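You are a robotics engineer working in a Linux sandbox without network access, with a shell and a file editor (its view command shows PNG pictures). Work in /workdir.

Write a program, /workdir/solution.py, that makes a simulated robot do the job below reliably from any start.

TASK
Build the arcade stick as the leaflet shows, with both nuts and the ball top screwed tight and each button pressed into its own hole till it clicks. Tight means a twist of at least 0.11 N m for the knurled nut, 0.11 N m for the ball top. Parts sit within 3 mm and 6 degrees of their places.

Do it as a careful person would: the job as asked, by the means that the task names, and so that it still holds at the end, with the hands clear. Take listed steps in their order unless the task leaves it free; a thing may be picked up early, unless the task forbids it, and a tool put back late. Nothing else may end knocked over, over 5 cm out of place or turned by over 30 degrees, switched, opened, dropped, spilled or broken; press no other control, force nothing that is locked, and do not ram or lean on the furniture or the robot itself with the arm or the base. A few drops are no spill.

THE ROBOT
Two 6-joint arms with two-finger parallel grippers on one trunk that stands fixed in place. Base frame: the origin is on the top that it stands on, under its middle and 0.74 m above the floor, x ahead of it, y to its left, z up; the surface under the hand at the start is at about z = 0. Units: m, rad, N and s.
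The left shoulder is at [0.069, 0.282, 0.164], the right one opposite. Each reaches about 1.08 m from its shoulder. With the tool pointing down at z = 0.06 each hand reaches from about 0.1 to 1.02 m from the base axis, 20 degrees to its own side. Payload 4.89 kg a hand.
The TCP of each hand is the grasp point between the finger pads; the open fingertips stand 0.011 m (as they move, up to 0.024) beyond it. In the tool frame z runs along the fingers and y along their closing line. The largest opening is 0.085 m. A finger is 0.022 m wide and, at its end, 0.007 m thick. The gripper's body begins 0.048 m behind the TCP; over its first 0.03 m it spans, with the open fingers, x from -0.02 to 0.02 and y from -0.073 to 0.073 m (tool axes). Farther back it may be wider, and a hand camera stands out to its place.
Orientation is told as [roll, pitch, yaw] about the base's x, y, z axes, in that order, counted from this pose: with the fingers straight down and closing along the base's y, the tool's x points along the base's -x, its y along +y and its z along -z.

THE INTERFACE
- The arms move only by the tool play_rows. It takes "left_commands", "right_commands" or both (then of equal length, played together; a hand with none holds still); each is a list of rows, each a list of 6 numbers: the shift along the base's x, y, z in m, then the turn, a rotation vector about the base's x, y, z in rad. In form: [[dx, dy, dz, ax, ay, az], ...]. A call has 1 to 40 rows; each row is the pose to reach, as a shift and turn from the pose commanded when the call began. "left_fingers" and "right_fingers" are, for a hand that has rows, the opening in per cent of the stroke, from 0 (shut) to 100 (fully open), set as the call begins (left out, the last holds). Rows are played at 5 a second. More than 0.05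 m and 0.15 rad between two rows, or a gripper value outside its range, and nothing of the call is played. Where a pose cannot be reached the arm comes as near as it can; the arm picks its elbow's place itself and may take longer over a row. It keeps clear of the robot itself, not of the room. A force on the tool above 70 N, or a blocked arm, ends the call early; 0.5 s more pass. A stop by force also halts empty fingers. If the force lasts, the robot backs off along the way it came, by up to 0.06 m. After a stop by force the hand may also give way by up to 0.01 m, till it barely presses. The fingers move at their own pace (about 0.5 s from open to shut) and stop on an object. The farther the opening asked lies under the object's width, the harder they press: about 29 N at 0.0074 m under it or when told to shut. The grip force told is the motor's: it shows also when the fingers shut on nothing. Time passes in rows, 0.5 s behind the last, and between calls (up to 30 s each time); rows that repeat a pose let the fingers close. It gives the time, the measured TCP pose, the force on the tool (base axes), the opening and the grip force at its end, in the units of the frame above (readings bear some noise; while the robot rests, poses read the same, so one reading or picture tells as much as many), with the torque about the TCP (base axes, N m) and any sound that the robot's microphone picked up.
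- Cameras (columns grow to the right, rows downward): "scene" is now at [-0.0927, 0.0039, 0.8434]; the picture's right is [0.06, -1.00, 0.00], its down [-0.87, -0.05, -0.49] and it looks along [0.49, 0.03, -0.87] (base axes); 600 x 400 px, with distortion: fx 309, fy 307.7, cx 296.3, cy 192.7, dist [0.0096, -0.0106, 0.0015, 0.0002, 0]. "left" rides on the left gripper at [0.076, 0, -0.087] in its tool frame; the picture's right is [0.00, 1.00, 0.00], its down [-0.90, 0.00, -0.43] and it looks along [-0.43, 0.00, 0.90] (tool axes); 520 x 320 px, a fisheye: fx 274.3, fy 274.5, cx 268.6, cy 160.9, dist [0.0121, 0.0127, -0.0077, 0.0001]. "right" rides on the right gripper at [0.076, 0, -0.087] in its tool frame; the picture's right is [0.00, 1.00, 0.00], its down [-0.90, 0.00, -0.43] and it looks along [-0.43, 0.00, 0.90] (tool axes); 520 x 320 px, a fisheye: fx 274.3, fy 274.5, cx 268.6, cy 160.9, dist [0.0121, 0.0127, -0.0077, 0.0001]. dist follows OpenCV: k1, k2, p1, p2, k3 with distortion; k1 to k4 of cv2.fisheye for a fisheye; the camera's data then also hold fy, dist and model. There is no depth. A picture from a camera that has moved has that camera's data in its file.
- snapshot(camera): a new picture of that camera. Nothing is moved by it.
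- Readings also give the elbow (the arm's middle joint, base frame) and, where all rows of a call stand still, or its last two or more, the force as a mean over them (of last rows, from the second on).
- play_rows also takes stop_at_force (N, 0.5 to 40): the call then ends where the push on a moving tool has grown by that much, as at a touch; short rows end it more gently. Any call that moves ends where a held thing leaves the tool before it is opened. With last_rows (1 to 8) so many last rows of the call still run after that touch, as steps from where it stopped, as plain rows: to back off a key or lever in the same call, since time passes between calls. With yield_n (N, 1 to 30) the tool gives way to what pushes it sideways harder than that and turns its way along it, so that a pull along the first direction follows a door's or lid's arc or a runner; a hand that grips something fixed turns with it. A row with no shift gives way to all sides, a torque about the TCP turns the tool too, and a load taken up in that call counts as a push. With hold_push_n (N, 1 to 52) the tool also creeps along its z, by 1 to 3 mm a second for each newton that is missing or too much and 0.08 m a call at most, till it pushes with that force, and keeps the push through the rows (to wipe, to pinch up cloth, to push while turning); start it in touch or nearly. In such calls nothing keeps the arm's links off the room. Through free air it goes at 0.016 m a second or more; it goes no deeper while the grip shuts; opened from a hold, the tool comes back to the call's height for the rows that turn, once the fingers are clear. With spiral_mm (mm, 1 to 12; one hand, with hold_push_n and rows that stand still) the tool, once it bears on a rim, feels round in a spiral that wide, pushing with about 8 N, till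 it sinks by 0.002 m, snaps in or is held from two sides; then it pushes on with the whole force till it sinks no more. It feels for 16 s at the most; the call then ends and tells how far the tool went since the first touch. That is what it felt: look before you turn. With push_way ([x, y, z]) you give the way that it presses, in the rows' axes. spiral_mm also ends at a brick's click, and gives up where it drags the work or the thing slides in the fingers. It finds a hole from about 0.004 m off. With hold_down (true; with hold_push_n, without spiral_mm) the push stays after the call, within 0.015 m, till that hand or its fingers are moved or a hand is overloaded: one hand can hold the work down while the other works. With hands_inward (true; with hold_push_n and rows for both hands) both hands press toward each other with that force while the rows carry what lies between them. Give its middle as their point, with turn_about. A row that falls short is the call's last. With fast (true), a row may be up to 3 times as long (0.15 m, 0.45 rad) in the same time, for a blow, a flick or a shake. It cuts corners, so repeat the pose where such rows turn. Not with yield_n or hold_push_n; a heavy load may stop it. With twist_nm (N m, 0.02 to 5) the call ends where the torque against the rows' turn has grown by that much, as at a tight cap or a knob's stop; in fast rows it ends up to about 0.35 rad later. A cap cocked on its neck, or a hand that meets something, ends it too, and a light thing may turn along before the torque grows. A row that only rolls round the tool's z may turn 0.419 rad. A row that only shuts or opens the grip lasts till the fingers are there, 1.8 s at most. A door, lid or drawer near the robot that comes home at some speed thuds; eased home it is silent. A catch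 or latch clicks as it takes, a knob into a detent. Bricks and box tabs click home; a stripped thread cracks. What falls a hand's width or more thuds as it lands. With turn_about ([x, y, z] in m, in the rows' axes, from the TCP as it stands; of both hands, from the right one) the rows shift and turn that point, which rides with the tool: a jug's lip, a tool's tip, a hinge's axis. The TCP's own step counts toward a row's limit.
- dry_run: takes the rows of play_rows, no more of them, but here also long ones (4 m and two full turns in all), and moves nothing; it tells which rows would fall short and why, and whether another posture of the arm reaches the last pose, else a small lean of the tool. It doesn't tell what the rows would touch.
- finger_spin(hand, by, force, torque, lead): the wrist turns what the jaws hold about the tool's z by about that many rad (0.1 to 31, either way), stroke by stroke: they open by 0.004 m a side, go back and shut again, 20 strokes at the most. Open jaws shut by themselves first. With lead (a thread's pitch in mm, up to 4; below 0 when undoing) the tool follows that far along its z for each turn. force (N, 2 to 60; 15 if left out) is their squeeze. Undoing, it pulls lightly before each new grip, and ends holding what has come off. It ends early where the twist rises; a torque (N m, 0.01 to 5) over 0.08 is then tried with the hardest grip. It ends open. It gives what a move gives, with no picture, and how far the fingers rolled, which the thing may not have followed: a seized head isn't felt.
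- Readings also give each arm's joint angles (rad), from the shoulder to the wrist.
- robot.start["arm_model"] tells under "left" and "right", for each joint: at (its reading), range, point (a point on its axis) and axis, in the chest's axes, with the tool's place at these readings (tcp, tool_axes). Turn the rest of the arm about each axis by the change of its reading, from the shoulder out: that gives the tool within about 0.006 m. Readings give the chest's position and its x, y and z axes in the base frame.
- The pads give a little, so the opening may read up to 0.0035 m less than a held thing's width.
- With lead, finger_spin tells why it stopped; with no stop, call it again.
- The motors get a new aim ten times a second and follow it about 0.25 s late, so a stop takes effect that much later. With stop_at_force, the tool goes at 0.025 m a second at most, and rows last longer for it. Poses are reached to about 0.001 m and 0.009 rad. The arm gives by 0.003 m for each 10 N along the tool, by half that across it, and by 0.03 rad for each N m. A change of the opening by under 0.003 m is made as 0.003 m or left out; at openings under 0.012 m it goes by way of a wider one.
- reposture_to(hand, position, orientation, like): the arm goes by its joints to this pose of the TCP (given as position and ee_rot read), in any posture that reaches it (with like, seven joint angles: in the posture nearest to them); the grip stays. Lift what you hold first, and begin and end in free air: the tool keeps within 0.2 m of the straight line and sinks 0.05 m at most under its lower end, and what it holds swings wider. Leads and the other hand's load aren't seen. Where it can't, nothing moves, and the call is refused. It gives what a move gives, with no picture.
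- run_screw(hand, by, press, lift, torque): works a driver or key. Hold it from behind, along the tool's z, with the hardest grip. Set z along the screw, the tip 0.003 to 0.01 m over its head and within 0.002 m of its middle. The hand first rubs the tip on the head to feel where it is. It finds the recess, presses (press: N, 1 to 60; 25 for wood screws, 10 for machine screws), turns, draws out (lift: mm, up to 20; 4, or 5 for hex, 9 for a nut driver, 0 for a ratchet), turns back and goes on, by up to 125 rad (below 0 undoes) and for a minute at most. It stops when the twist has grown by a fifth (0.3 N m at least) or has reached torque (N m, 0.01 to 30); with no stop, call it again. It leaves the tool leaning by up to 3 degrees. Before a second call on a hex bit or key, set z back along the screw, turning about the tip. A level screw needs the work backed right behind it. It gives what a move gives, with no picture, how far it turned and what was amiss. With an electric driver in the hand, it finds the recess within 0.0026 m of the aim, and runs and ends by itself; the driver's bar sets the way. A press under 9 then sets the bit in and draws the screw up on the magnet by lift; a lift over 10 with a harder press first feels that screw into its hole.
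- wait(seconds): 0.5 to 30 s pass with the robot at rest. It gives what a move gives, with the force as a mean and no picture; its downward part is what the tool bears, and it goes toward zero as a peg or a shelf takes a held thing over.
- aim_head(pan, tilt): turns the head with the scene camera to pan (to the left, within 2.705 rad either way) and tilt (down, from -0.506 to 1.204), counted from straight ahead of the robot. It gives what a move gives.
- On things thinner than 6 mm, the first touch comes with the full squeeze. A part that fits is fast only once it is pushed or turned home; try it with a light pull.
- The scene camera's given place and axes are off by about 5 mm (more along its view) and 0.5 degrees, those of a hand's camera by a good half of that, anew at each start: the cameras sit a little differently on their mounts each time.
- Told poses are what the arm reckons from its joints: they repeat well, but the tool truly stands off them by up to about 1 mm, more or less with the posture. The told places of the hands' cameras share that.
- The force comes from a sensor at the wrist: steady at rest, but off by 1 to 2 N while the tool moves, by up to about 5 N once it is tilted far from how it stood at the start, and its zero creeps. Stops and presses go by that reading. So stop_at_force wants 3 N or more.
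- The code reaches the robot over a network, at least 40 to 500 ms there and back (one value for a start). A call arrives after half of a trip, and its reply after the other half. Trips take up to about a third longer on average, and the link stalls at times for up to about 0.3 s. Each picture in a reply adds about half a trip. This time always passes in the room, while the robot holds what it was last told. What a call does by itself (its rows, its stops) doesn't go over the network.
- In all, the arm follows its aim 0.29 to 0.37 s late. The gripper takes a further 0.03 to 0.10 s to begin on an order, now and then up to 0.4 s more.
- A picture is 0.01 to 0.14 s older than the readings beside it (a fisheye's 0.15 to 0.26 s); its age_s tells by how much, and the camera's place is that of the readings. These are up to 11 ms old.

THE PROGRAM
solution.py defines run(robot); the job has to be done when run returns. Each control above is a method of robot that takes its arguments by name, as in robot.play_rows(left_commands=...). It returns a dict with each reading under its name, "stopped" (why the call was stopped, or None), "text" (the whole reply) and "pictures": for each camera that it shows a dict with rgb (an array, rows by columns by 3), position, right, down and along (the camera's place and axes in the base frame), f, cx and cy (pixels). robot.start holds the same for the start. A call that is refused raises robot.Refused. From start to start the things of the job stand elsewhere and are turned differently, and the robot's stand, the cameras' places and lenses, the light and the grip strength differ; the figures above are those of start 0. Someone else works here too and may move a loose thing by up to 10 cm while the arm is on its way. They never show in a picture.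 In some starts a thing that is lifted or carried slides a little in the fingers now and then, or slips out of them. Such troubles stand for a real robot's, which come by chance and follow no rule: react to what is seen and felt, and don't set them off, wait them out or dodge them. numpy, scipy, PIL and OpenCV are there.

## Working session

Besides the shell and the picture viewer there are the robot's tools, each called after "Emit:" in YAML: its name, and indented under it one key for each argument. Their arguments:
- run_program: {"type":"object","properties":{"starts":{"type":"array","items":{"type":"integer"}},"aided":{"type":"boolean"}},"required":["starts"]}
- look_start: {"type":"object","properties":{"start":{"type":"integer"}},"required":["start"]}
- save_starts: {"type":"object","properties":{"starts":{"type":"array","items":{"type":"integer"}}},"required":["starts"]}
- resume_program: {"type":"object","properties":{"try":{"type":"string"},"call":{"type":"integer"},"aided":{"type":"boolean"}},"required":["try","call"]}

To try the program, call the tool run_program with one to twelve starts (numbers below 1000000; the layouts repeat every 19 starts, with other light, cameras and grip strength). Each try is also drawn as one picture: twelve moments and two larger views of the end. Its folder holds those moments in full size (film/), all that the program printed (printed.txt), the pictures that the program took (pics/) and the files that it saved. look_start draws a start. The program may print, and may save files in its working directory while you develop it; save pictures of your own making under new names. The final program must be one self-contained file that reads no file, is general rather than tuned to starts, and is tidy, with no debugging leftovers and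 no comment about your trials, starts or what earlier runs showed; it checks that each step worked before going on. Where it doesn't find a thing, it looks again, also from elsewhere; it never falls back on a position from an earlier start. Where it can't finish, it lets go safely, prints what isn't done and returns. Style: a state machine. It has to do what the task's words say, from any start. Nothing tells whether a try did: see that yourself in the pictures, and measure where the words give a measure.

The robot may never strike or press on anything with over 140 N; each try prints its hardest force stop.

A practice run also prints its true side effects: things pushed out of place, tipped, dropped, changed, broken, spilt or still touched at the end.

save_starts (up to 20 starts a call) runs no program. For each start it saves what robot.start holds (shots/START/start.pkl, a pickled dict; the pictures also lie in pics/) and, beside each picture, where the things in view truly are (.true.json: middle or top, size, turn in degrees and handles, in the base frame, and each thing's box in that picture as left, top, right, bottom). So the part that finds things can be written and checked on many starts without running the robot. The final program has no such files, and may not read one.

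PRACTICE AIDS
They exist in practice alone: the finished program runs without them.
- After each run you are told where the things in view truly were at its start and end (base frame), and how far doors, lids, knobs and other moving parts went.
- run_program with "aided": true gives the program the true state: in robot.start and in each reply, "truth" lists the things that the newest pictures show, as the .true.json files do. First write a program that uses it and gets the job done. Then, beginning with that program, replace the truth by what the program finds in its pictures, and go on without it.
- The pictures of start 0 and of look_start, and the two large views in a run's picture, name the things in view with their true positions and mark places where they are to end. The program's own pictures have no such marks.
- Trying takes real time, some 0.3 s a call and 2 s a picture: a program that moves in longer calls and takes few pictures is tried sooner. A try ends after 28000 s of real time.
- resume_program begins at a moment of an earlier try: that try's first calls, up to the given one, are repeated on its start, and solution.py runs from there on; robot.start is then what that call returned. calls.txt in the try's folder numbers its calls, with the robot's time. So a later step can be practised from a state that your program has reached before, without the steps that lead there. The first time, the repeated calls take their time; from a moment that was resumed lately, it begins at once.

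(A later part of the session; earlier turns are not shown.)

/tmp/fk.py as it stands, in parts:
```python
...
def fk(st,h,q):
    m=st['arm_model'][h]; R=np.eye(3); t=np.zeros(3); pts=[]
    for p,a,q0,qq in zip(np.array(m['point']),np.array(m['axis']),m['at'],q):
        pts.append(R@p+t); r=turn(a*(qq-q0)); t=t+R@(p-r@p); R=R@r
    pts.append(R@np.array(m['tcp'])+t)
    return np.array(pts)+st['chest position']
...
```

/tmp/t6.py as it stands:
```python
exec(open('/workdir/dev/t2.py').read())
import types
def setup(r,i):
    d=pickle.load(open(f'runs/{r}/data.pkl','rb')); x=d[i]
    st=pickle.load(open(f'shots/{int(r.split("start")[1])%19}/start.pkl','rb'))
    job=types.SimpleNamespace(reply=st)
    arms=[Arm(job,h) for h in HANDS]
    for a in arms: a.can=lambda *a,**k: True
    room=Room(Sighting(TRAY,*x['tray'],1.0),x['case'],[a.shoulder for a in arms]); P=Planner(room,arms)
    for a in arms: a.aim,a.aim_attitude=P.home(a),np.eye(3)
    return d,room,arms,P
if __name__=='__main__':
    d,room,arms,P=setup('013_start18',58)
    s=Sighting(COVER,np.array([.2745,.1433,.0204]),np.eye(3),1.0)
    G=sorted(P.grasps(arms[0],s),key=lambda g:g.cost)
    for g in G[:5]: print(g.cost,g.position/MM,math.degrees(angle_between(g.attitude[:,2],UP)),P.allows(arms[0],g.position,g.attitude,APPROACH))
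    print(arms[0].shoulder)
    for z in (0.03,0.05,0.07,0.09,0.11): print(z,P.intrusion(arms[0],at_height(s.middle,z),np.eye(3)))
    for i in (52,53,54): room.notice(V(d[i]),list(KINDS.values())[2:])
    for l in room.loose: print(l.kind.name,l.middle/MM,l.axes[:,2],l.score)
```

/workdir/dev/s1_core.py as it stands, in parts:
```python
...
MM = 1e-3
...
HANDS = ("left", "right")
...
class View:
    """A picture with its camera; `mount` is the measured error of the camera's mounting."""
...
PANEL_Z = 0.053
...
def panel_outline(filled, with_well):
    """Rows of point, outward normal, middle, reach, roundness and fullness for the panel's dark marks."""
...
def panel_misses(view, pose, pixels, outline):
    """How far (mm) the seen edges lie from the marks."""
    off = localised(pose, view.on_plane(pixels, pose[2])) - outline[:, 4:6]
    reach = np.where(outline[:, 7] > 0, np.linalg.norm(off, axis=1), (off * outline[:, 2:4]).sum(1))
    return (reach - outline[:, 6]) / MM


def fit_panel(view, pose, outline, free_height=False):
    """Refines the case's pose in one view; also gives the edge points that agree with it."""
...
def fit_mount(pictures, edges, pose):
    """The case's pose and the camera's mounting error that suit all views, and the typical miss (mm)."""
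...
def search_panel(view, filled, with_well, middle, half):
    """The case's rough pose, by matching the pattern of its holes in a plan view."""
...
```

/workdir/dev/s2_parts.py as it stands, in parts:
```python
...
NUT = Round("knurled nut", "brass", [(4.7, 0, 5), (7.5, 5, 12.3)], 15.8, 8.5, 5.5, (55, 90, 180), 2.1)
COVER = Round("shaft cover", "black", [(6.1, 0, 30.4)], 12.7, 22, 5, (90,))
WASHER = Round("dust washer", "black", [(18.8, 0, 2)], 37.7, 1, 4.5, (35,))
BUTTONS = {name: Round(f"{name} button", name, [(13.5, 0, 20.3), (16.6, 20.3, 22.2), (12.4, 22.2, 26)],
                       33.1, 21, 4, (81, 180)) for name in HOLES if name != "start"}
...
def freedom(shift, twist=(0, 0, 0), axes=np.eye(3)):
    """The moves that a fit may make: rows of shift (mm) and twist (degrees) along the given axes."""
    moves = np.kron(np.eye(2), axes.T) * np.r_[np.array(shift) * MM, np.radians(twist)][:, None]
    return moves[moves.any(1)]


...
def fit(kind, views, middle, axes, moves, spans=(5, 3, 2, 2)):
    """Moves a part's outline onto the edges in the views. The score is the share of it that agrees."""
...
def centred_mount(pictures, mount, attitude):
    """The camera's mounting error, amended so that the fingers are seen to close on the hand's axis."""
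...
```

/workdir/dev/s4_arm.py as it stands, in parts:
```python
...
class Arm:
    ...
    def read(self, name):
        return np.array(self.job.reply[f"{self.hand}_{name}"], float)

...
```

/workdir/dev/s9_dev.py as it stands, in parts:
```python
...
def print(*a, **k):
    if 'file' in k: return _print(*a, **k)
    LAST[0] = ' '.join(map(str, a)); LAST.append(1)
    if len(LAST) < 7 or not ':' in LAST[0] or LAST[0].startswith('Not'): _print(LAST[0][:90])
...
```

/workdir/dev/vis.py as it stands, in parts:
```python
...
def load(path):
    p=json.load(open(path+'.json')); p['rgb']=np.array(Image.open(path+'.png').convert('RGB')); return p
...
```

```bash
cd /workdir/dev; sed -n 1,300p s6_job.py
```

```text
# ---------------------------------------------------------------- the job

# Heights are those of the part's foot over the panel, in mm: where it meets the top of what it goes on or
# in, how low it must get in the fingers and how low it may, and where it ends. `push` is the force (N) at
# which lowering ends, `lead` the pitch (mm) of its thread. A step without a spot goes on the lever's shaft.
Step = namedtuple("Step", "kind hole spot entry inside lowest seat push lead")
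STEPS = ([Step(LEVER, None, WELL, 0, -27.5, -33, -29.5, 4, 0)]
         + [Step(NUT, None, WELL + [0, reach], 9, 8.3, 5, 2.5, 4, 0.7) for reach in (-STUD_REACH, STUD_REACH)]
         + [Step(COVER, None, None, 44, 27, 0, 2.5, 7, 0), Step(WASHER, None, None, 44, 27, 3, 2.5, 5, 0),
            Step(BALL, None, None, 44, 42.6, 38, 35, 4, 1.0)]
         + [Step(BUTTONS[name], name, hole(name), 0, -3, -6.5, -20, 8, 0)
            for name in ("red", "yellow", "green", "start", "orange", "blue", "white")])
# The twist (N m) asked for, the least that will do where the pads slip, and how far (rad) a thread turns.
TIGHT, LEAST_TIGHT, THREAD_TURN = 0.18, 0.14, (31.0, 46.0)
BUTTON_TOP, MOST_PUSH = 0.008, 55.0
MOST_TROUBLES, MOST_REGRIPS, MOST_TIME = 14, 10, 9000.0

# Views of the case (yaw, height, tilt), and of the bench from the tray's middle (x, y to the side, yaw, tilt).
CASE_VIEWS = ((0.0, 0.14, 0.4), (1.0, 0.13, 0.0), (-0.6, 0.11, 0.0), (-2.2, 0.13, 0.0),
              (0.4, 0.17, 0.25), (-1.4, 0.16, 0.0), (2.0, 0.16, 0.0), (0.0, 0.16, 0.0))
BENCH_VIEWS = ((0.12, 0.14, 0, 0.2), (0.12, 0.34, 0, 0.1), (-0.02, 0.36, 0, 0.35), (-0.06, 0.33, 0, 0.8),
               (-0.06, 0.14, 0, 0.35))
OTHER_VIEWS = ((-0.05, 0.0, 0, 0.6), (0.12, 0.0, 0, 0.2), (0.20, 0.33, 0, -0.2), (0.12, 0.36, -1.57, 0.5),
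               (-0.05, 0.36, -1.2, 0.6), (-0.13, 0.20, -0.9, 0.8), (0.0, 0.22, -1.57, 0.3), (-0.10, 0.42, -0.5, 0.9),
               (0.08, 0.08, 2.4, 0.0), (0.02, 0.15, 1.57, 0.3))
# Where one hand shows the ball to the other, from the tray's middle, and how clearly its hole must show.
MEETING, CLEAR_HOLE = np.array([0.02, 0.0, 0.26]), 0.2


class Progress:
    """What has been tried and reached in the present step."""

    def __init__(self):
        self.troubles = 0
        self.target = self.last_place = self.lookouts = self.shun = None
        self.refuted, self.set_downs, self.ball_axis = [], [], UP
        self.plumb = self.hole_seen = self.placed = self.fast = False
        self.turned = 0.0

    def is_screwed_home(self):
        """Whether the part got tight after as many turns as its thread has."""
        return self.fast and THREAD_TURN[0] < self.turned < THREAD_TURN[1]


class Job:
    """The state machine. Each state does one thing, checks it, and returns the next state."""

    def __init__(self, robot):
        self.robot, self.reply, self.pictures = robot, dict(robot.start), dict(robot.start["pictures"])
        self.arms = [Arm(self, hand) for hand in HANDS]
        self.arm, self.room, self.planner = self.arms[0], None, None
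        self.steps, self.shaft, self.progress = list(STEPS), WELL, Progress()

    def call(self, name, **arguments):
        try:
            reply = getattr(self.robot, name)(**arguments)
        except self.robot.Refused as refusal:
            raise Trouble(f"{name} was refused: {refusal}") from None
        self.reply = {**self.reply, "stopped": None, **reply}
        self.pictures.update(reply.get("pictures") or {})

    def run(self):
        state = self.orient
        while state:
            state = self.advance(state)

    def advance(self, state):
        try:
            return state()
        except (Trouble, ValueError) as trouble:
            print(f"{state.__name__}: {trouble}")
            self.progress.troubles += 1
            hopeless = self.progress.troubles >= MOST_TROUBLES or self.reply["time"] > MOST_TIME
            return self.finish if hopeless else self.recover

    # -- helpers

    @property
    def step(self):
        return self.steps[0]

    @property
    def wanted(self):
        return [step.kind for step in self.steps]

    @property
    def spot(self):
        return self.shaft if self.step.spot is None else self.step.spot

    def over_spot(self, height):
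        """The middle of the step's part when its foot is this many mm over the panel."""
        return self.room.on_case([*self.spot, height * MM + self.step.kind.foot])

    def other(self, arm):
        return self.arms[arm is self.arms[0]]

    def nearer(self, point):
        return self.arms[bool(point[1] < self.room.tray.middle[1])]

    def try_go(self, arm, position, attitude, opening=None):
        way = self.planner.allows(arm, position, attitude) and self.planner.route(arm, position, attitude, opening)
        if way:
            arm.follow(way, opening)
        return bool(way)

    def go(self, arm, position, attitude, opening=None, rises=1):
        """Goes to the pose or, with `rises`, to the first clear one of so many over it."""
        if not any(self.try_go(arm, position + 0.015 * rise * UP, attitude, opening) for rise in range(rises)):
            raise Trouble(f"no way for the {arm.hand} arm")

    def park(self, arm):
        """Takes the hand to where it waits; from a place too tight to plan in, it first feels its way out."""
        home = self.planner.home(arm)
        if arm.miss((home, np.eye(3))) > 10 and not self.try_go(arm, home, np.eye(3)):
            arm.touch(at_height(arm.aim, max(arm.aim[2], home[2])), 12, 5 * MM)
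            arm.touch(arm.aim + at_height(home - arm.aim, 0.0).clip(-0.08, 0.08), 12, 5 * MM)
            self.go(arm, home, np.eye(3))

    def use(self, arm):
        self.park(self.other(arm))
        self.arm = arm

    def scan(self):
        view = self.arm.look()
        self.room.notice(view, self.wanted)
        return view

    def scan_from(self, x, y, yaw, tilt):
        arm = self.arm
        position = at_height(self.room.tray.middle + [x, y * arm.side, 0.0], 0.2)
        return self.scan() if self.try_go(arm, position, leaning(yaw * arm.side, tilt), STROKE) else None

    def locate_case(self, view):
        """Measures the case anew, for it slides when worked on; tells whether the view shows enough of it."""
        room = self.room
        outline = panel_outline(room.filled, not room.fitted)
        pose, edges = fit_panel(view, room.case, outline)
        if len(edges[0]) < 45:
            score, pose = search_panel(view, room.filled, not room.fitted, room.case, (0.26, 0.26))
            pose, edges = fit_panel(view, pose, outline)
            if score < 0.6 or len(edges[0]) < 60:
                return False
        room.case = pose
        return True

    def case_views(self):
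        """Views of the whole panel, one after the other, with the case measured in each."""
        arm, shown = self.arm, False
        for height, attitude in itertools.product((0.15, 0.19), self.attitudes_across()):
            position = at_height(self.room.case, height) + 0.03 * attitude[:, 0]
            if self.try_go(arm, position, attitude, None if arm.held else STROKE):
                view = arm.look()
                if self.locate_case(view):
                    shown = True
                    yield view
        if not shown:
            raise Trouble("the case is not in sight")

    def attitudes_across(self):
        """The hand's two attitudes in which the fingers close along the case's length, the easier one first."""
        position = at_height(self.room.case, 0.1)
        return sorted((yawed(self.room.case[3] + side * math.pi / 2) for side in (1, -1)),
                      key=lambda attitude: self.planner.effort(self.arm, position, attitude))

    def working_attitude(self):
        """The hand's attitude over the step's place: for a button, one that clears what is on the case, and
        for the washer in hand, one that holds it level."""
        arm, step, position = self.arm, self.step, at_height(self.over_spot(0), 0.088)
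        reliefs = self.planner.reliefs()
        lean = upright_axes(arm.held.axes[:, 2] if arm.held and step.kind is WASHER else UP).T
        attitudes = [yawed(k * math.pi / 12) for k in range(24)] if step.hole else self.attitudes_across()

        def cost(attitude):
            near = crowding(reliefs, swept(position, attitude, step.kind.width + 0.01)) if step.hole else 0.0
            barred = not self.planner.allows(arm, position, attitude)
            return near + self.planner.effort(arm, position, attitude) + 20 * barred

        return min((attitude @ lean for attitude in attitudes), key=cost)

    def let_go(self, opening):
        self.arm.held = None
        self.arm.set_fingers(opening)

    # -- states: getting to know the bench

    def orient(self):
        """Finds the tray and the case with the head's camera."""
        view = View(self.pictures["scene"])
        tray = search_tray(view)
        score, case = search_panel(view, (), True, tray.middle, (0.3, 0.45))
        if tray.score < 0.45 or score < 0.7:
            turn_aside = self.progress.troubles % 3 - 1
            for arm in self.arms:
                arm.move([0.48, (0.28 + 0.03 * turn_aside) * arm.side, 0.34], np.eye(3))
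            self.call("aim_head", pan=0.15 * turn_aside, tilt=1.05)
            self.call("snapshot", camera="scene")
            raise Trouble("the tray and the case are not both in sight")
        self.room = Room(tray, case, [arm.shoulder for arm in self.arms])
        self.planner = Planner(self.room, self.arms)
        return self.calibrate

    def calibrate(self):
        """Measures how a hand's camera is mounted, on the case's holes and on the fingers."""
        arm = next(arm for arm in self.arms[::-1] if arm.mount is None)
        self.use(arm)
        self.park(arm)
        pictures, edges, biases, pose = [], [], [], self.room.case
        for yaw, height, tilt in CASE_VIEWS:
            position = at_height(pose, height) + (0.01 + 0.05 * tilt) * heading(yaw * arm.side)
            if len(pictures) < 4 and self.try_go(arm, position, leaning(yaw * arm.side, tilt), STROKE):
                view = arm.look()
                biases.append(view.eye - arm.attitude @ CAMERA_AT - arm.position)
                rough = search_panel(view, (), True, pose, (0.17, 0.17) if pictures else (0.26, 0.26))[1]
                rough, seen = fit_panel(view, rough, panel_outline((), True), free_height=True)
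                if len(seen[0]) > 60:
                    pose, pictures, edges, attitude = rough, pictures + [view.picture], edges + [seen], arm.attitude
        if len(pictures) < 3:
            raise Trouble("the case is not in sight")
        pose, mount, miss = fit_mount(pictures, edges, pose)
        if miss > 0.4:
            raise Trouble(f"the {arm.hand} camera's views of the case disagree")
        tray, shift = self.room.tray, at_height(pose - self.room.case, 0.0).clip(-0.015, 0.015)
        self.room.set_tray(tray._replace(middle=tray.middle + shift))
        self.room.case, arm.mount = pose, centred_mount(pictures, mount, attitude)
        arm.bias = at_height(np.mean(biases, axis=0), 0.0).clip(-2 * MM, 2 * MM)
        arm.sync()
        return self.survey

    def survey(self):
        """Looks over the arm's half of the bench."""
        views = [view for view in (self.scan_from(*place) for place in BENCH_VIEWS) if view]
        tray = self.room.tray
        if views:
            self.room.set_tray(fit(TRAY, views, tray.middle, tray.axes, freedom((8, 8, 0), (0, 0, 1)), (9, 6, 4, 2)))
        return self.calibrate if self.other(self.arm).mount is None else self.find

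    # -- states: getting a part in hand

    def find(self):
        """Follows the best lead to the step's part, and measures the part from near by."""
        kind, progress = self.step.kind, self.progress
        leads = [lead for lead in self.room.leads(kind)
                 if all(apart(lead.middle, old) > 0.01 for old in progress.refuted)]
        if not leads or leads[0].score < (0.35 if progress.lookouts == [] else 0.45):
            return self.search
        lead = leads[0]
        progress.refuted.append(lead.middle)
        if progress.last_place is None:
            progress.last_place = lead.middle
        seen = self.examine(lead)
        self.room.forget(lead.middle, kind)
        if seen is None:
            return self.find
        self.room.forget(seen.middle)
        self.room.loose.append(seen)
        progress.refuted.pop()
        progress.target, progress.last_place, progress.lookouts = seen, seen.middle, None
        in_place = np.linalg.norm(seen.middle - self.over_spot(self.step.seat)) < 3 * MM and seen.axes[2, 2] > 0.9
        return self.judge if in_place else self.pick

    def examine(self, lead):
        """The part as three near views show it, or None if the lead was false."""
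        kind, views = lead.kind, []
        standing = lead if kind is LEVER else lead._replace(axes=np.eye(3))
        for arm in (self.nearer(lead.middle), self.other(self.nearer(lead.middle))):
            self.use(arm)
            try:
                grasp, way = self.planner.best(arm, self.planner.grasps(arm, standing, self.progress.shun))
                break
            except Trouble:
                continue
        else:
            return None
        for offset in ((0.025, 0.05, 0.01), (0.025, -0.05, 0.01), (0.05, 0, 0.02), (0, 0, 0.05)):
            if len(views) < 2 and self.try_go(arm, way[-1][0] + grasp.attitude @ offset, grasp.attitude, grasp.opening):
                views.append(self.scan())
        self.go(arm, way[-1][0], grasp.attitude, grasp.opening, rises=3)
        views.append(self.scan())
        near = [seen for seen in self.room.leads(kind) if apart(seen.middle, lead.middle) < 0.025]
        least = 0.38 if self.progress.troubles < 4 else 0.3
        seen = self.room.identify(near[0] if near else lead, views, self.wanted, least)
        if seen and kind is BALL:
            way_in, clear = max((ball_hole(view, seen.middle) for view in views), key=lambda found: found[1])
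            seen = seen._replace(axes=upright_axes(-way_in if clear > CLEAR_HOLE else self.progress.ball_axis))
        return seen

    def search(self):
        """Looks from one more place: first about where the part was last, then all over the bench."""
        progress = self.progress
        if progress.lookouts is None:
            last = self.room.tray.middle if progress.last_place is None else progress.last_place
            arm, (x, y, _) = self.nearer(last), last - self.room.tray.middle
            progress.lookouts = [(arm, x + ahead, abs(y) + aside, 0.0, tilt) for ahead, aside, tilt in
                                 ((0.04, 0, 0.1), (-0.03, 0.06, 0.35), (0.10, -0.06, 0.0))]
            progress.lookouts += [(each, *place) for each in (arm, self.other(arm))
                                  for place in BENCH_VIEWS + OTHER_VIEWS]
        if not progress.lookouts:
            progress.lookouts, progress.refuted, self.room.mislaid = None, [], self.step.kind
```

```bash
cd /workdir/dev; sed -n 300,600p s6_job.py
```

```text
            progress.lookouts, progress.refuted, self.room.mislaid = None, [], self.step.kind
            progress.troubles += 3
            raise Trouble(f"the {self.step.kind.name} is nowhere to be seen")
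        arm, *place = progress.lookouts.pop(0)
        self.use(arm)
        self.scan_from(*place)
        return self.find

    def pick(self):
        """Takes the part, and checks that it is between the pads and comes up freely."""
        arm, progress, seen = self.arm, self.progress, self.progress.target
        grasp, way = self.planner.best(arm, self.planner.grasps(arm, seen, progress.shun))
        arm.follow(way, grasp.opening)
        if lies_flat(seen):
            arm.pinch(grasp.position, seen.kind.width)
        else:
            arm.reach_in(grasp.position)
            arm.set_fingers(0.0)
        if abs(arm.width - seen.kind.width) > 2.5 * MM and (seen.axes[2, 2] > 0.9 or arm.width < 0.6 * seen.kind.width):
            if seen.score < 0.5:
                progress.refuted.append(seen.middle)
            raise Trouble(f"the fingers closed to {arm.width / MM:.1f} mm on the {seen.kind.name}")
        held = arm.to_hand(seen)
        arm.held = held._replace(middle=held.middle * [1, 0, 1])
        progress.plumb = grasp.attitude[2, 2] > 0.999 and abs(arm.width - seen.kind.width) < 2.2 * MM
        self.room.forget(seen.middle)
        if arm.touch(arm.aim + 0.008 * UP, 9, 4 * MM):
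            self.let_go(grasp.opening)
            progress.refuted.append(seen.middle)
            raise Trouble(f"what was taken for the {seen.kind.name} is stuck")
        arm.move(arm.aim + 0.042 * UP, step=0.02)
        if seen.kind is BALL:
            return self.inspect
        return self.carry if seen.kind is WASHER or progress.plumb and is_square(arm.held) else self.set_down

    def inspect(self):
        """Shows the ball's underside to the other hand's camera, to see where its hole is."""
        arm, viewer, progress = self.arm, self.other(self.arm), self.progress
        side, meeting, found = arm.side * math.pi / 2, self.room.tray.middle + MEETING, []
        for attitude in (leaning(side, 1.1), leaning(-side, -0.35)):
            self.go(arm, meeting - attitude @ arm.held.middle, attitude)
            if not found:
                facing = leaning(side, -1.0)
                self.go(viewer, meeting + [0, -0.19 * arm.side, 0.01] - facing @ CAMERA_AT, facing, STROKE)
            for view in (viewer.look(), arm.look(past_load=False)):
                ball = fit(BALL, [view], arm.to_base(arm.held).middle, np.eye(3), freedom((4, 4, 4)), (12, 7, 4, 2, 2))
                way_in, clear = ball_hole(view, ball.middle, arm.attitude[:, 1])
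                found.append((clear * (ball.score > 0.35), len(found), -way_in @ arm.attitude))
            if max(found)[0] > CLEAR_HOLE:
                break
        viewer.move(viewer.aim + [0, -0.06 * arm.side, 0.03])
        self.park(viewer)
        clear, _, axis = max(found)
        progress.hole_seen = clear > CLEAR_HOLE
        arm.held = arm.held._replace(axes=upright_axes(axis if progress.hole_seen else UP))
        return self.carry if progress.hole_seen and progress.plumb and is_square(arm.held) else self.set_down

    def set_down(self):
        """Stands the part on a free spot, to take it again squarely; the washer is too thin for that."""
        arm, progress, kind = self.arm, self.progress, self.arm.held.kind
        for _ in range(3):
            pose, way = self.planner.best(arm, self.planner.set_downs(arm, progress.set_downs))
            arm.follow(way)
            points = swept(pose.position, pose.attitude, pose.opening)
            expected = crowding(self.planner.reliefs(), points)
            self.scan()
            if crowding(self.planner.reliefs(), points) < expected + 4:
                break
        arm.reach_in(pose.position + 0.02 * pose.attitude[:, 2])
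        arm.touch(pose.position, 3)
        left = arm.to_base(arm.held)
        self.let_go(pose.opening)
        arm.move(pose.position + APPROACH * pose.attitude[:, 2], step=0.02)
        if kind is BALL:
            progress.ball_axis = left.axes[:, 2] if left.axes[2, 2] < 0.9 else UP
            progress.shun = None if progress.hole_seen else pose.attitude[:, 1]
        self.room.loose.append(left._replace(score=0.9))
        progress.last_place = left.middle
        progress.set_downs.append(left.middle)
        if len(progress.set_downs) > MOST_REGRIPS:
            raise Trouble(f"the {kind.name} will not stand")
        return self.find

    # -- states: putting it in its place

    def carry(self):
        """Brings the part over its place; measures that place, and whether the part has slid in the fingers."""
        arm, step, before = self.arm, self.step, self.over_spot(0)
        attitude = self.working_attitude()
        position = self.over_spot(step.entry + 20) - attitude @ arm.held.middle
        self.go(arm, position + attitude[:, 0] * (0.03 if step.hole else 0.0), attitude, rises=7)
        if not self.locate_case(arm.look()):
            next(self.case_views())
            self.go(arm, position, attitude, rises=7)
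            arm.look()
        if apart(before, self.over_spot(0)) > 5 * MM:
            return self.carry
        seen = arm.load_seen()
        if seen.score > 0.35 and apart(seen.middle, arm.held.middle) > 2.5 * MM:
            print(f"carry: the {step.kind.name} has slid in the fingers")
            if step.kind is not WASHER:
                return self.set_down
            arm.held = seen
        return self.insert

    def insert(self):
        """Lowers the part onto or into its place, and checks by the depth that it went in."""
        arm, step, held = self.arm, self.step, self.arm.held
        attitude = arm.aim_attitude
        if step.kind is LEVER:
            yaw = math.atan2(*(attitude @ held.axes)[1::-1, 0])
            attitude = yawed(wrap(self.room.case[3] - yaw, math.pi)) @ attitude
        level = self.over_spot(0) - attitude @ held.middle
        lowest, inside = level[2] + step.lowest * MM, level[2] + step.inside * MM
        arm.move(at_height(level, arm.aim[2]), attitude, rest=0)
        arm.settle(level + (step.entry + 8) * MM * UP, attitude)
        self.progress.placed, self.progress.fast, self.progress.turned = True, False, 0.0
        touched = arm.touch(at_height(level, lowest), step.push)
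        if inside < arm.position[2] < level[2] + max(step.entry + 3, 12) * MM:
            arm.feel_around()
            inside += MM
            if not step.lead and lowest + 3 * MM < arm.position[2] < inside:
                arm.touch(at_height(arm.aim, lowest), step.push)
        height = arm.position[2]
        beside = not touched or height < lowest or apart(arm.position, level) > 3.5 * MM
        if height > inside or step.lead and beside:
            arm.move(at_height(arm.aim, level[2] + (step.entry + 20) * MM), step=0.01)
            raise Trouble(f"the {step.kind.name} stopped at {(height - level[2]) / MM:.1f} mm")
        return self.screw if step.lead else self.release

    def screw(self):
        """Turns the part on till it is tight."""
        arm, step, progress = self.arm, self.step, self.progress
        arm.held, height = None, arm.position[2]
        for _ in range(4):
            twist = TIGHT if progress.turned < THREAD_TURN[1] - 4 else LEAST_TIGHT
            self.call("finger_spin", hand=arm.hand, by=31, lead=step.lead, torque=twist)
            arm.sync()
            rolled, text = float(self.reply["fingers rolled"]), self.reply["text"]
            progress.turned += rolled
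            progress.fast = "rose to the torque" in text
            if progress.fast:
                arm.move(arm.aim + 0.04 * UP, step=0.02)
                return self.verify
            if "nothing" in text or progress.turned > 1.5 * THREAD_TURN[1]:
                break
            height -= min(rolled, THREAD_TURN[1] - progress.turned + rolled) * step.lead * MM / (2 * math.pi)
            if arm.position[2] < height - MM:
                arm.move(at_height(arm.aim, height))
        raise Trouble(f"the {step.kind.name} does not get tight")

    def release(self):
        arm = self.arm
        self.let_go(self.step.kind.width + 0.008)
        arm.move(arm.aim + (0.015 if self.step.hole else 0.05) * UP, step=0.02)
        return self.press if self.step.hole else self.slide_down if self.step.kind is WASHER else self.verify

    def slide_down(self):
        """Strokes down both sides of the cover, in case the washer has caught on it."""
        arm, opening = self.arm, COVER.width + 0.009
        bottom = self.room.on_case([*self.spot, 0.007 + tip_depth(opening)])
        self.go(arm, bottom + 0.055 * UP, self.working_attitude(), opening, rises=3)
        arm.settle(bottom + 0.055 * UP, arm.aim_attitude)
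        arm.touch(bottom, 8, 4 * MM)
        arm.move(bottom + 0.055 * UP, step=0.02)
        return self.verify

    def press(self):
        """Presses the button with the shut fingertips, harder and harder, till it clicks."""
        arm, name = self.arm, self.step.kind.name
        top = self.room.on_case([*self.spot, BUTTON_TOP + tip_depth(0.0)])
        arm.move(opening=0.0, rest=3)
        arm.settle(at_height(top, arm.aim[2]), arm.aim_attitude)
        free = arm.read("contact_force")
        if not arm.touch(top - 0.003 * UP, 3) or arm.position[2] > top[2] + 0.005:
            return self.missing
        while True:
            clicked = "snap" in self.reply["text"] or "click" in self.reply["text"]
            push = arm.read("contact_force") - free
            if clicked or push[2] > MOST_PUSH or self.reply["stopped"] and push[2] > 30 or arm.aim[2] < top[2] - 0.03:
                break
            arm.play([(arm.aim + at_height(push * 0.1 * MM, -2.5 * MM), arm.aim_attitude)])
        proud = arm.position[2] - top[2]
        arm.follow(arm.line(at_height(arm.aim, top[2] + 0.03), arm.aim_attitude, 0.01))
        self.progress.fast = abs(proud) < 2 * MM and (clicked or push[2] > MOST_PUSH and proud < 0.8 * MM)
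        if not self.progress.fast:
            raise Trouble(f"the {name} did not click home ({proud / MM:.1f} mm proud)")
        return self.verify

    def verify(self):
        """Looks, if need be from several sides, whether the part is at its place."""
        step, kind, progress = self.step, self.step.kind, self.progress
        for view in self.case_views():
            if step.hole and (kind.colour == "black" or shows_colour(view, kind.colour, self.over_spot(-6))):
                return self.judge
            if not step.hole:
                most = 0.0 if kind is LEVER else (step.entry - step.seat) * MM
                progress.target = self.room.on_spot(view, kind, self.over_spot(step.seat), most)
                if progress.target or progress.is_screwed_home():
                    return self.judge
        return self.missing

    def judge(self):
        """Decides what is still to be done to a part that is at its place."""
        step, progress = self.step, self.progress
        progress.placed = True
        if step.hole:
            return self.next_step if progress.fast else self.reach_button
        if progress.is_screwed_home():
            return self.next_step
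        down = progress.target.middle[2] < self.over_spot(step.seat + (6.0 if step.kind is COVER else 2.5))[2]
        if step.lead:
            return self.next_step if down and progress.fast else self.regrip
        return self.next_step if down else self.pick

    def next_step(self):
        """Books the step as done."""
        step, room = self.step, self.room
        if step.kind is LEVER:
            self.shaft = localised(room.case, self.progress.target.middle)
        room.fitted.append((step.kind, np.array([*self.spot, step.seat * MM + step.kind.foot])))
        room.filled |= {step.hole} - {None}
        room.loose = [seen for seen in room.loose if not room.over_case(seen.middle)]
        self.steps.pop(0)
        room.mislaid, self.progress = room.mislaid if room.mislaid in self.wanted else None, Progress()
        return self.find if self.steps else self.finish

    # -- states: trouble and the end

    def missing(self):
        """Turns to looking for a part that is not in its place, on the case too."""
        self.progress.placed = self.progress.fast = False
        self.progress.last_place, self.progress.lookouts, self.room.mislaid = self.over_spot(0), None, self.step.kind
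        raise Trouble(f"the {self.step.kind.name} is not in its place")

    def reach_button(self):
        """Comes over a button that lies loose in its hole."""
        self.go(self.arm, self.room.on_case([*self.spot, 0.065]), self.working_attitude(), 0.0, rises=5)
        return self.press

    def regrip(self):
        """Comes down around a threaded part that is on but not home; one that jammed is undone first."""
        arm, step, kind, progress = self.arm, self.step, self.step.kind, self.progress
        tips = progress.target.middle[2] + kind.level - kind.reach
        position = at_height(self.over_spot(0), tips + tip_depth(kind.width))
        self.go(arm, position + 0.04 * UP, self.working_attitude(), kind.width + 0.012, rises=4)
        arm.reach_in(position)
        if not progress.fast:
            return self.screw
        self.call("finger_spin", hand=arm.hand, by=-min(31.0, progress.turned + 2 * math.pi), lead=-step.lead, force=30)
        progress.fast, progress.turned = False, 0.0
        raise Trouble(f"the {kind.name} had jammed on its thread")

    def recover(self):
        """Gets the hand clear, and takes the work up again where that makes sense."""
        if self.room is None:
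            return self.orient
        arm, progress = self.arm, self.progress
        for each in self.arms:
            each.sync()
        lost = arm.has_lost_hold()
        if lost:
            progress.last_place, progress.lookouts, self.room.mislaid = arm.position, None, arm.held.kind
            progress.placed, arm.held = apart(arm.position, self.over_spot(0)) < 0.04, None
        if not arm.held and arm.read("grip_force") > 5 and arm.width > 2 * MM:
            arm.set_fingers(arm.width + 0.008)
        if arm.aim[2] < 0.13:
            arm.touch(arm.aim + 0.04 * arm.aim_attitude[:, 2], 12, 5 * MM)
        if progress.troubles % 5 == 4:
            self.park(arm)
        if any(each.mount is None for each in self.arms):
            return self.calibrate
        if arm.held:
            progress.placed = False
            self.park(self.other(arm))
            return self.carry if arm.held.kind is WASHER else self.set_down
        if progress.placed:
            return self.slide_down if self.step.kind is WASHER else self.verify
        return self.search if lost else self.find

    def put_away(self):
        if self.arm.held:
            self.set_down()

    def finish(self):
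        """Puts down what is still held, takes the hands clear, and says what is left to do."""
        actions = [self.recover, self.put_away] * bool(self.steps)
        actions += [functools.partial(self.park, arm) for arm in (self.arm, self.other(self.arm))]
        for action in actions if self.room else ():
            try:
                action()
            except (Trouble, ValueError) as trouble:
                print(f"finish: {trouble}")
        left = ", ".join(kind.name for kind in self.wanted)
        print(f"Not done: {left}" if left else "The arcade stick is built.")


def run(robot):
    Job(robot).run()
```

```bash
cd /workdir/dev; cat /tmp/q.py; echo ------; cat /tmp/fk.py; echo ------; cat s9_dev.py; echo -----; cat build.sh; echo ----; cat /tmp/collect.py
```

```text
exec(open('/tmp/fk.py').read())
import collections
G=collections.defaultdict(list)
for f,kind in (('shaft',COVER),('knurled',NUT),('start',BUTTONS['start']),('dust',WASHER),('white',BUTTONS['white'])):
    for o in pickle.load(open(f'/tmp/ex_{f}.pkl','rb')):
        if not (o['lab']=='true' and o['ax'][2]>.95 and len(o['x'])==3): continue
        m=o['m']; att=o['x'][2]['att']; r=[]
        if att[2,2]<.99 or abs((o['x'][0]['pos']-o['x'][1]['pos'])@att[:,1]-.1)>.003: continue
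        for x in o['x'][:2]:
            v=V(x); s=fit(kind,[v],m,np.eye(3),freedom((5,5,0)),(4,3,2,2)); r.append((s.middle-m)/MM@att)
        x=o['x'][0]; myaw=(View(x['pic']).axes@x['mount'][3:])[2]
        G[o['r'],x['hand']].append(((r[0][0]-r[1][0])*10,(r[0][1]-r[1][1]),myaw*1000,x['mount'][2]/MM))
A=np.array([np.r_[np.mean(v,0),np.std(v,0)[:2]] for k,v in G.items() if len(v)>=2])
print(len(A),'resid yaw mrad mean/sd',A[:,0].mean(),A[:,0].std(),'within',A[:,4].mean(),' mount yaw mean/sd',A[:,2].mean(),A[:,2].std(),'corr',np.corrcoef(A[:,0],A[:,2])[0,1],np.polyfit(A[:,2],A[:,0],1))
print('scale resid',A[:,1].mean(),A[:,1].std(),'within',A[:,5].mean(),np.corrcoef(A[:,1],A[:,3])[0,1], 'mount z sd',A[:,3].std())
for h in HANDS:
    B=np.array([np.mean(v,0) for k,v in G.items() if len(v)>=2 and k[1]==h]); print(h,len(B),B.mean(0),B.std(0),np.polyfit(B[:,2],B[:,0],1))
------
__name__='x'
exec(open('/tmp/t6.py').read())
np.set_printoptions(precision=3,suppress=True)
def fk(st,h,q):
    m=st['arm_model'][h]; R=np.eye(3); t=np.zeros(3); pts=[]
    for p,a,q0,qq in zip(np.array(m['point']),np.array(m['axis']),m['at'],q):
        pts.append(R@p+t); r=turn(a*(qq-q0)); t=t+R@(p-r@p); R=R@r
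    pts.append(R@np.array(m['tcp'])+t)
    return np.array(pts)+st['chest position']
def zoom(v,seen,n=260,half=28,txt=''):
    p=v.pixels(seen.middle); k=2*half
    im=cv2.resize(cv2.getRectSubPix(v.picture['rgb'],(k,k),tuple(map(float,p))),(n,n),interpolation=cv2.INTER_CUBIC)
    pts=seen.kind.outline(v,seen.middle,seen.axes)[0]
    for q in (v.pixels(pts)-p)*n/k+n/2: cv2.circle(im,tuple(map(int,q)),1,(255,0,0),-1)
    cv2.putText(im,txt,(2,12),0,0.4,(255,255,0),1); return im
------


# ---- dev logging
import pickle, time, traceback
np.set_printoptions(precision=1, suppress=True, linewidth=200)
OPT = dict(nospin=False, stop=None, first=0, drop={}, rdrop=(), seed=0)
#OPT
LAST = ['']
_print = print
def print(*a, **k):
    if 'file' in k: return _print(*a, **k)
    LAST[0] = ' '.join(map(str, a)); LAST.append(1)
    if len(LAST) < 7 or not ':' in LAST[0] or LAST[0].startswith('Not'): _print(LAST[0][:90])
class Dev(Job):
    def __init__(self, robot):
        self.log, self.state, self.dropped = [], '', set()
        self.out = open('log.txt', 'w')
        super().__init__(robot)
        self.rng = np.random.default_rng([OPT['seed'], int(abs(robot.start['left_position'][0] * 1e4)), int(robot.start['pictures']['scene']['rgb'].sum())])
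    def say(self, *a): print(*a, file=self.out, flush=True)
    def truth(self, seen):
        T = [t for t in self.reply.get('truth') or [] if seen.kind.name.split()[0] in t['name'].split() and ('button' in t['name']) == ('button' in seen.kind.name)]
        if not T: return None, None
        t = min(T, key=lambda t: np.linalg.norm(seen.middle - t['centre']))
        return np.array(t['centre']) - UP * (0.0043 if seen.kind is LEVER else 0.0012 if seen.kind is BALL and t['tilt'] < 10 else 0.001 if 'button' in t['name'] else 0), t
    def show(self, seen, base=None):
        m, t = self.truth(base or seen)
        return '%s %s ax %s s%.2f' % (seen.kind.name, seen.middle / MM, np.round(seen.axes[:, 2] * 100).astype(int), seen.score) + ('' if t is None else ' err %s tilt %s' % (((base or seen).middle - m) / MM, t['tilt']))
    def call(self, name, **kw):
        super().call(name, **kw)
        extra = [x for x in self.reply['text'].split('\n') if x and not x.startswith(('left', 'right', 'chest', 'head', 'time', 'stops so', 'truth', 'hardest'))]
        if name == 'finger_spin': extra = ['%s rolled %s' % ([e[:60] for e in extra if 'stopped' in e or 'heard' in e], self.reply['fingers rolled'])]
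        text = '; '.join(extra)
        for a, b in (("the force on the tool changed by as much as was asked; the commanded pose now lies on the row's line, as far along as the tool got", "touch"), ('; the commanded pose is now the measured one', ''), ('stopped in ', ''), (' tool went since the first touch', ''), ('it sank and bears again, or is held from two sides', 'sank/held')): text = text.replace(a, b)
        if extra and name != 'snapshot':
            h = self.arm.hand
            self.say('   ', text[:200], 'z %.1f w %.1f F' % (self.reply[h + '_position'][2] / MM, self.reply[h + '_width'] / MM), np.array(self.reply[h + '_contact_force']))
        if name == 'snapshot' and kw['camera'] != 'scene':
            cam = kw['camera']; a = self.arms[cam == 'right']
            self.log.append(dict(tag=self.state, kind=self.steps[0].kind.name if self.steps else '', hand=cam, pic=self.pictures[cam], pos=a.position, att=a.attitude, w=a.width, mount=a.mount, truth=self.reply.get('truth'), left=len(self.steps),
                held=[(b.hand, b.position, b.attitude, b.held.middle, b.held.axes) for b in self.arms if b.held], case=self.room and self.room.case, tray=self.room and self.room.tray[1:3], t=self.reply['time']))
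    def examine(self, lead):
        seen = super().examine(lead)
        if seen is None: self.say('%d p%d refuted' % (N[0], len(self.log)), self.show(lead))
        return seen
    def advance(self, state):
        self.state = n = state.__name__; pr = self.progress; tr = pr.troubles; t0 = time.process_time()
        if n == 'find' and OPT['first'] and len(self.steps) == len(STEPS): self.steps = [STEPS[i] for i in OPT['first']]
        if n == 'screw' and OPT['nospin']:
            pr.fast, pr.turned, state = True, 37, self.release
        if n == OPT['stop']: return None
        key = (n, STEPS.index(self.step) if False else [i for i, s in enumerate(STEPS) if s is self.step][0]) if self.steps else None
        if key in OPT['drop'] and key not in self.dropped:
            self.dropped.add(key); a = self.arm; off = OPT['drop'][key]
            def drop():
                if off is not None: self.go(a, a.aim + np.array(off) * MM, a.aim_attitude, rises=5)
                held = a.held; a.set_fingers(held.kind.width + 0.006); a.move(a.aim + 0.03 * UP); a.set_fingers(0.0); raise Trouble('TEST DROP at %s' % (a.position / MM))
            state = drop
        if key and key[0] == 'carry' and key[1] in OPT['rdrop'] and key not in self.dropped:
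            self.dropped.add(key); a = self.arm
            def rdrop():
                att = self.working_attitude(); way = None
                for rise in range(7):
                    way = way or self.planner.route(a, self.over_spot(self.step.entry + 20 + 15 * rise) - att @ a.held.middle, att)
                k = int(self.rng.integers(0, max(1, int(len(way) * 0.8)))); w = a.held.kind.width + 0.012
                if k: a.play(way[:k])
                a.play(way[k:k + 4], w); a.sync(); a.move(a.aim + 0.03 * UP); a.set_fingers(0.0); raise Trouble('TEST DROP at %s' % (way[k][0] / MM))
            state = rdrop
        nxt = super().advance(state); a = self.arm; info = ''
        try:
            if pr.troubles > tr: info = 'TROUBLE ' + LAST[0].split(':', 1)[-1][:110]
            elif n == 'calibrate': info = 'mount %s case %s' % (a.mount * 1000, self.room.case * 1000)
            elif n == 'survey': info = 'tray %s ' % (self.room.tray.middle / MM) + ' '.join('%s%.2f' % (s.kind.name[:3], s.score) for s in self.room.loose)
            elif n == 'find' and nxt in (self.pick, self.judge): info = self.show(pr.target)
            elif n == 'pick': info = 'w %.1f tilt %.0f held %s' % (a.width / MM, math.degrees(angle_between(a.attitude[:, 2], UP)), a.held.middle / MM)
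            elif n == 'carry': now = a.load_seen(); info = 'w %.1f dx %.1f ' % (a.width / MM, (now.middle - a.held.middle)[0] / MM) + self.show(now, a.to_base(a.held)) + ' SLID' * (nxt == self.set_down)
            elif n == 'inspect': info = '%s ' % pr.hole_seen + self.show(a.held, a.to_base(a.held))
            elif n == 'judge' and nxt != self.next_step: info = nxt.__name__
            elif n == 'insert': info = 'z %.1f' % (a.position[2] / MM)
            elif n == 'set_down': info = 'at %s tilt %.0f' % (pr.last_place / MM, math.degrees(angle_between(a.attitude[:, 2], UP)))
            elif n == 'verify': info = nxt.__name__ + ('' if self.step.hole or not pr.target else ' ' + self.show(pr.target) + ' off %s turned %.0f' % ((pr.target.middle - self.over_spot(self.step.seat)) / MM, pr.turned))
        except Exception: info = traceback.format_exc()[-200:]
        if info or n in ('press', 'finish'): self.say('%d t%.0f p%d c%.0f %s' % (N[0], self.reply['time'], len(self.log), time.process_time() - t0, n), info)
        return nxt
N = [0]
class Counted:
    def __init__(self, robot): self._r = robot
    def __getattr__(self, k):
        v = getattr(self._r, k)
        if k in ('start', 'Refused'): return v
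        def f(**kw):
            N[0] += 1; return v(**kw)
        return f
def run(robot):
    job = Dev(Counted(robot))
    try: job.run()
    finally: pickle.dump(job.log, open('data.pkl', 'wb'))
-----
#!/bin/sh
# build.sh            -> final;  build.sh dev "nospin=True" -> with logging
cd /workdir; cat dev/s1_core.py dev/s2_parts.py dev/s3_room.py dev/s4_arm.py dev/s5_plan.py dev/s6_job.py > solution.py
if [ "$1" = dev ]; then sed "s/^#OPT/OPT.update($2)/" dev/s9_dev.py >> solution.py; fi
python3 -m py_compile solution.py
----
exec(open('/tmp/fk.py').read())
import re
out=[]
for f in sorted(glob.glob('runs/0[12]*/log.txt')):
    r=f.split('/')[1]
    if r[:3]<'017' or r[:3] in('025','027','028'): continue
    try: d=pickle.load(open(f'runs/{r}/data.pkl','rb'))
    except Exception: continue
    L=[l for l in open(f) if not l.startswith(' ')]
    for k,l in enumerate(L):
        m=re.search(r' p(\d+) (?:c\d+ )?(find|refuted) (shaft cover|start button|dust washer|white button|knurled nut) \[(.*?)\] ax \[(.*?)\] s([\d.]+)',l)
        if not m: continue
        i=int(m[1]); idx=[]
        for j in range(i-1,max(i-4,-1),-1):
            if d[j]['tag']=='find' and d[j]['hand']==d[i-1]['hand'] and np.allclose(d[j]['att'],d[i-1]['att'],atol=.03) and np.linalg.norm(d[j]['pos']-d[i-1]['pos'])<.12: idx.insert(0,j)
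            else: break
        if not idx: continue
        nxt=L[k+1] if k+1<len(L) else ''
        lab='refuted' if m[2]=='refuted' else 'true' if ' pick w ' in nxt else 'empty' if 'closed to' in nxt else 'other'
        out.append(dict(r=r,i=i,kind=m[3],lab=lab,m=np.array(m[4].split(),float)*MM,ax=unit(np.array(m[5].split(),float)),s=float(m[6]),x=[{k:d[j][k] for k in ('pic','pos','att','w','mount','case','tray','hand','held','left')} for j in idx]))
import collections; print(collections.Counter((o['kind'],o['lab']) for o in out))
for o in out:
    for x in o['x']: x['pic']=dict(x['pic'],rgb=np.asarray(x['pic']['rgb'],np.uint8))
for k in {o['kind'] for o in out}: pickle.dump([o for o in out if o['kind']==k],open('/tmp/ex_%s.pkl'%k.split()[0],'wb'))
for k in sorted({o['kind'] for o in out}): print(k,np.round(np.percentile([o['s'] for o in out if o['kind']==k and o['lab']=='true' and o['ax'][2]>.95],[0,2,5,10,25,50]),2))
```

```bash
cd /workdir; cat > /tmp/cal_collect.py <<'E'
exec(open('/tmp/fk.py').read())
out={}
runs=sorted({o['r'] for f in ('shaft','knurled') for o in pickle.load(open(f'/tmp/ex_{f}.pkl','rb'))})
print(len(runs))
for r in runs:
    d=pickle.load(open(f'runs/{r}/data.pkl','rb'))
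    for h in HANDS:
        X=[x for x in d if x['tag']=='calibrate' and x['hand']==h]
        after=[x for x in d if x['tag']=='survey' and x['hand']==h]
        if not X or not after: continue
        pose=after[0]['case']; P=[];E=[]
        for x in X:
            v=View(x['pic'])
            rough=search_panel(v,(),True,pose,(0.17,0.17))[1]
            rough,seen=fit_panel(v,rough,panel_outline((),True),free_height=True)
            if len(seen[0])>60: P.append(dict(x['pic'],rgb=np.asarray(x['pic']['rgb'],np.uint8)));E.append(seen);att=x['att'];last=rough
        out[r,h]=dict(P=P,E=E,pose=last,att=att,mount=after[0]['mount'])
pickle.dump(out,open('/tmp/cal.pkl','wb'))
print(len(out))
E
time python3 /tmp/cal_collect.py
```

```text
59
118
real	8m14.586s
user	8m2.824s
sys	0m4.011s
```

```bash
cd /workdir; cat > /tmp/q2.py <<'E'
exec(open('/tmp/fk.py').read())
import collections
C=pickle.load(open('/tmp/cal.pkl','rb'))
def fit_mount2(pictures, edges, pose):
    free = np.array([*np.eye(6)[:4], [0, 0, 0, 0, 0.9, 0.43]])
    def shifted(x):
        return np.array([pose[0] + x[0], pose[1] + x[1], PANEL_Z, pose[3] + x[2]])
    def misses(x):
        return np.concatenate([panel_misses(View(picture, x[3:] @ free), shifted(x), *edge)
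                               for picture, edge in zip(pictures, edges)] + [20 * x])
    result = least_squares(misses, np.zeros(8), loss="soft_l1", f_scale=0.3, x_scale=MM)
    return shifted(result.x), result.x[3:] @ free, float(np.median(np.abs(result.fun)))
M={}
for k,c in C.items():
    p1,m1,e1=fit_mount(c['P'],c['E'],c['pose']); p2,m2,e2=fit_mount2(c['P'],c['E'],c['pose'])
    M[k]=(centred_mount(c['P'],m1,c['att']),centred_mount(c['P'],m2,c['att']),e1,e2,p1,p2,m1,m2)
pickle.dump(M,open('/tmp/mounts.pkl','wb'))
print('miss old/new',np.percentile([m[2] for m in M.values()],[50,90,100]),np.percentile([m[3] for m in M.values()],[50,90,100]))
print('mount sd old',np.std([m[0] for m in M.values()],0)*1000,'new',np.std([m[1] for m in M.values()],0)*1000)
print('mount mean old',np.mean([m[0] for m in M.values()],0)*1000,'new',np.mean([m[1] for m in M.values()],0)*1000)
print('centring old',np.std([m[0][0]-m[6][0] for m in M.values()])*1000,'new',np.std([m[1][0]-m[7][0] for m in M.values()])*1000)
for which in (0,1):
  G=collections.defaultdict(list); S=collections.defaultdict(list)
  for f,kind in (('shaft',COVER),('knurled',NUT),('start',BUTTONS['start']),('dust',WASHER),('white',BUTTONS['white'])):
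    for o in pickle.load(open(f'/tmp/ex_{f}.pkl','rb')):
        if not (o['lab']=='true' and o['ax'][2]>.95 and len(o['x'])==3): continue
        k=(o['r'],o['x'][0]['hand'])
        if k not in M: continue
        for x in o['x']: x['mount']=M[k][which]
        m=o['m']; att=o['x'][2]['att']; r=[]
        j=fit(kind,[V(x) for x in o['x']],m,np.eye(3),freedom((5,5,0)),(7,4,2,2)); S[f].append(j.score)
        if att[2,2]<.99 or abs((o['x'][0]['pos']-o['x'][1]['pos'])@att[:,1]-.1)>.003: continue
        for x in o['x'][:2]:
            v=V(x); s=fit(kind,[v],m,np.eye(3),freedom((5,5,0)),(4,3,2,2)); r.append((s.middle-m)/MM@att)
        G[k].append(((r[0][0]-r[1][0])*10,(r[0][1]-r[1][1])))
  A=np.array([np.mean(v,0) for k,v in G.items() if len(v)>=2])
  print(which,len(A),'resid yaw mean/sd/max',A[:,0].mean(),A[:,0].std(),np.abs(A[:,0]).max(),'scale',A[:,1].mean(),A[:,1].std())
  for f in S: print('  ',f,len(S[f]),np.percentile(S[f],[0,2,5,10,25,50]))
E
time python3 /tmp/q2.py
```

```text
miss old/new [0.087 0.114 0.176] [0.09  0.126 0.175]
mount sd old [1.817 1.883 3.203 3.832 4.083 6.668] new [1.71  1.877 3.204 3.972 3.267 1.561]
mount mean old [-0.35   0.391 -0.024 -0.265  1.644 -3.654] new [-0.072  0.398 -0.026 -0.22   0.798  0.381]
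centring old 0.24523150502141638 new 0.2243730724004568
0 96 resid yaw mean/sd/max 4.5284770928817 7.34521865351683 26.825905791531873 scale 0.03075743596488477 0.272422630056678
   shaft 102 [0.439 0.497 0.545 0.606 0.674 0.782]
   knurled 155 [0.445 0.495 0.517 0.575 0.638 0.707]
   start 61 [0.508 0.583 0.607 0.644 0.704 0.807]
   dust 66 [0.45  0.551 0.636 0.707 0.777 0.873]
   white 78 [0.439 0.455 0.489 0.546 0.615 0.678]
1 96 resid yaw mean/sd/max 0.3803026132542084 4.173011635132408 11.999348411478458 scale 0.03051440428479844 0.2769838325245132
   shaft 102 [0.54  0.569 0.607 0.658 0.738 0.813]
   knurled 155 [0.542 0.602 0.623 0.642 0.686 0.738]
   start 61 [0.684 0.713 0.724 0.746 0.807 0.859]
   dust 66 [0.753 0.77  0.783 0.811 0.848 0.891]
   white 78 [0.474 0.536 0.565 0.608 0.66  0.706]
real	1m46.141s
user	2m47.510s
sys	0m4.101s
```

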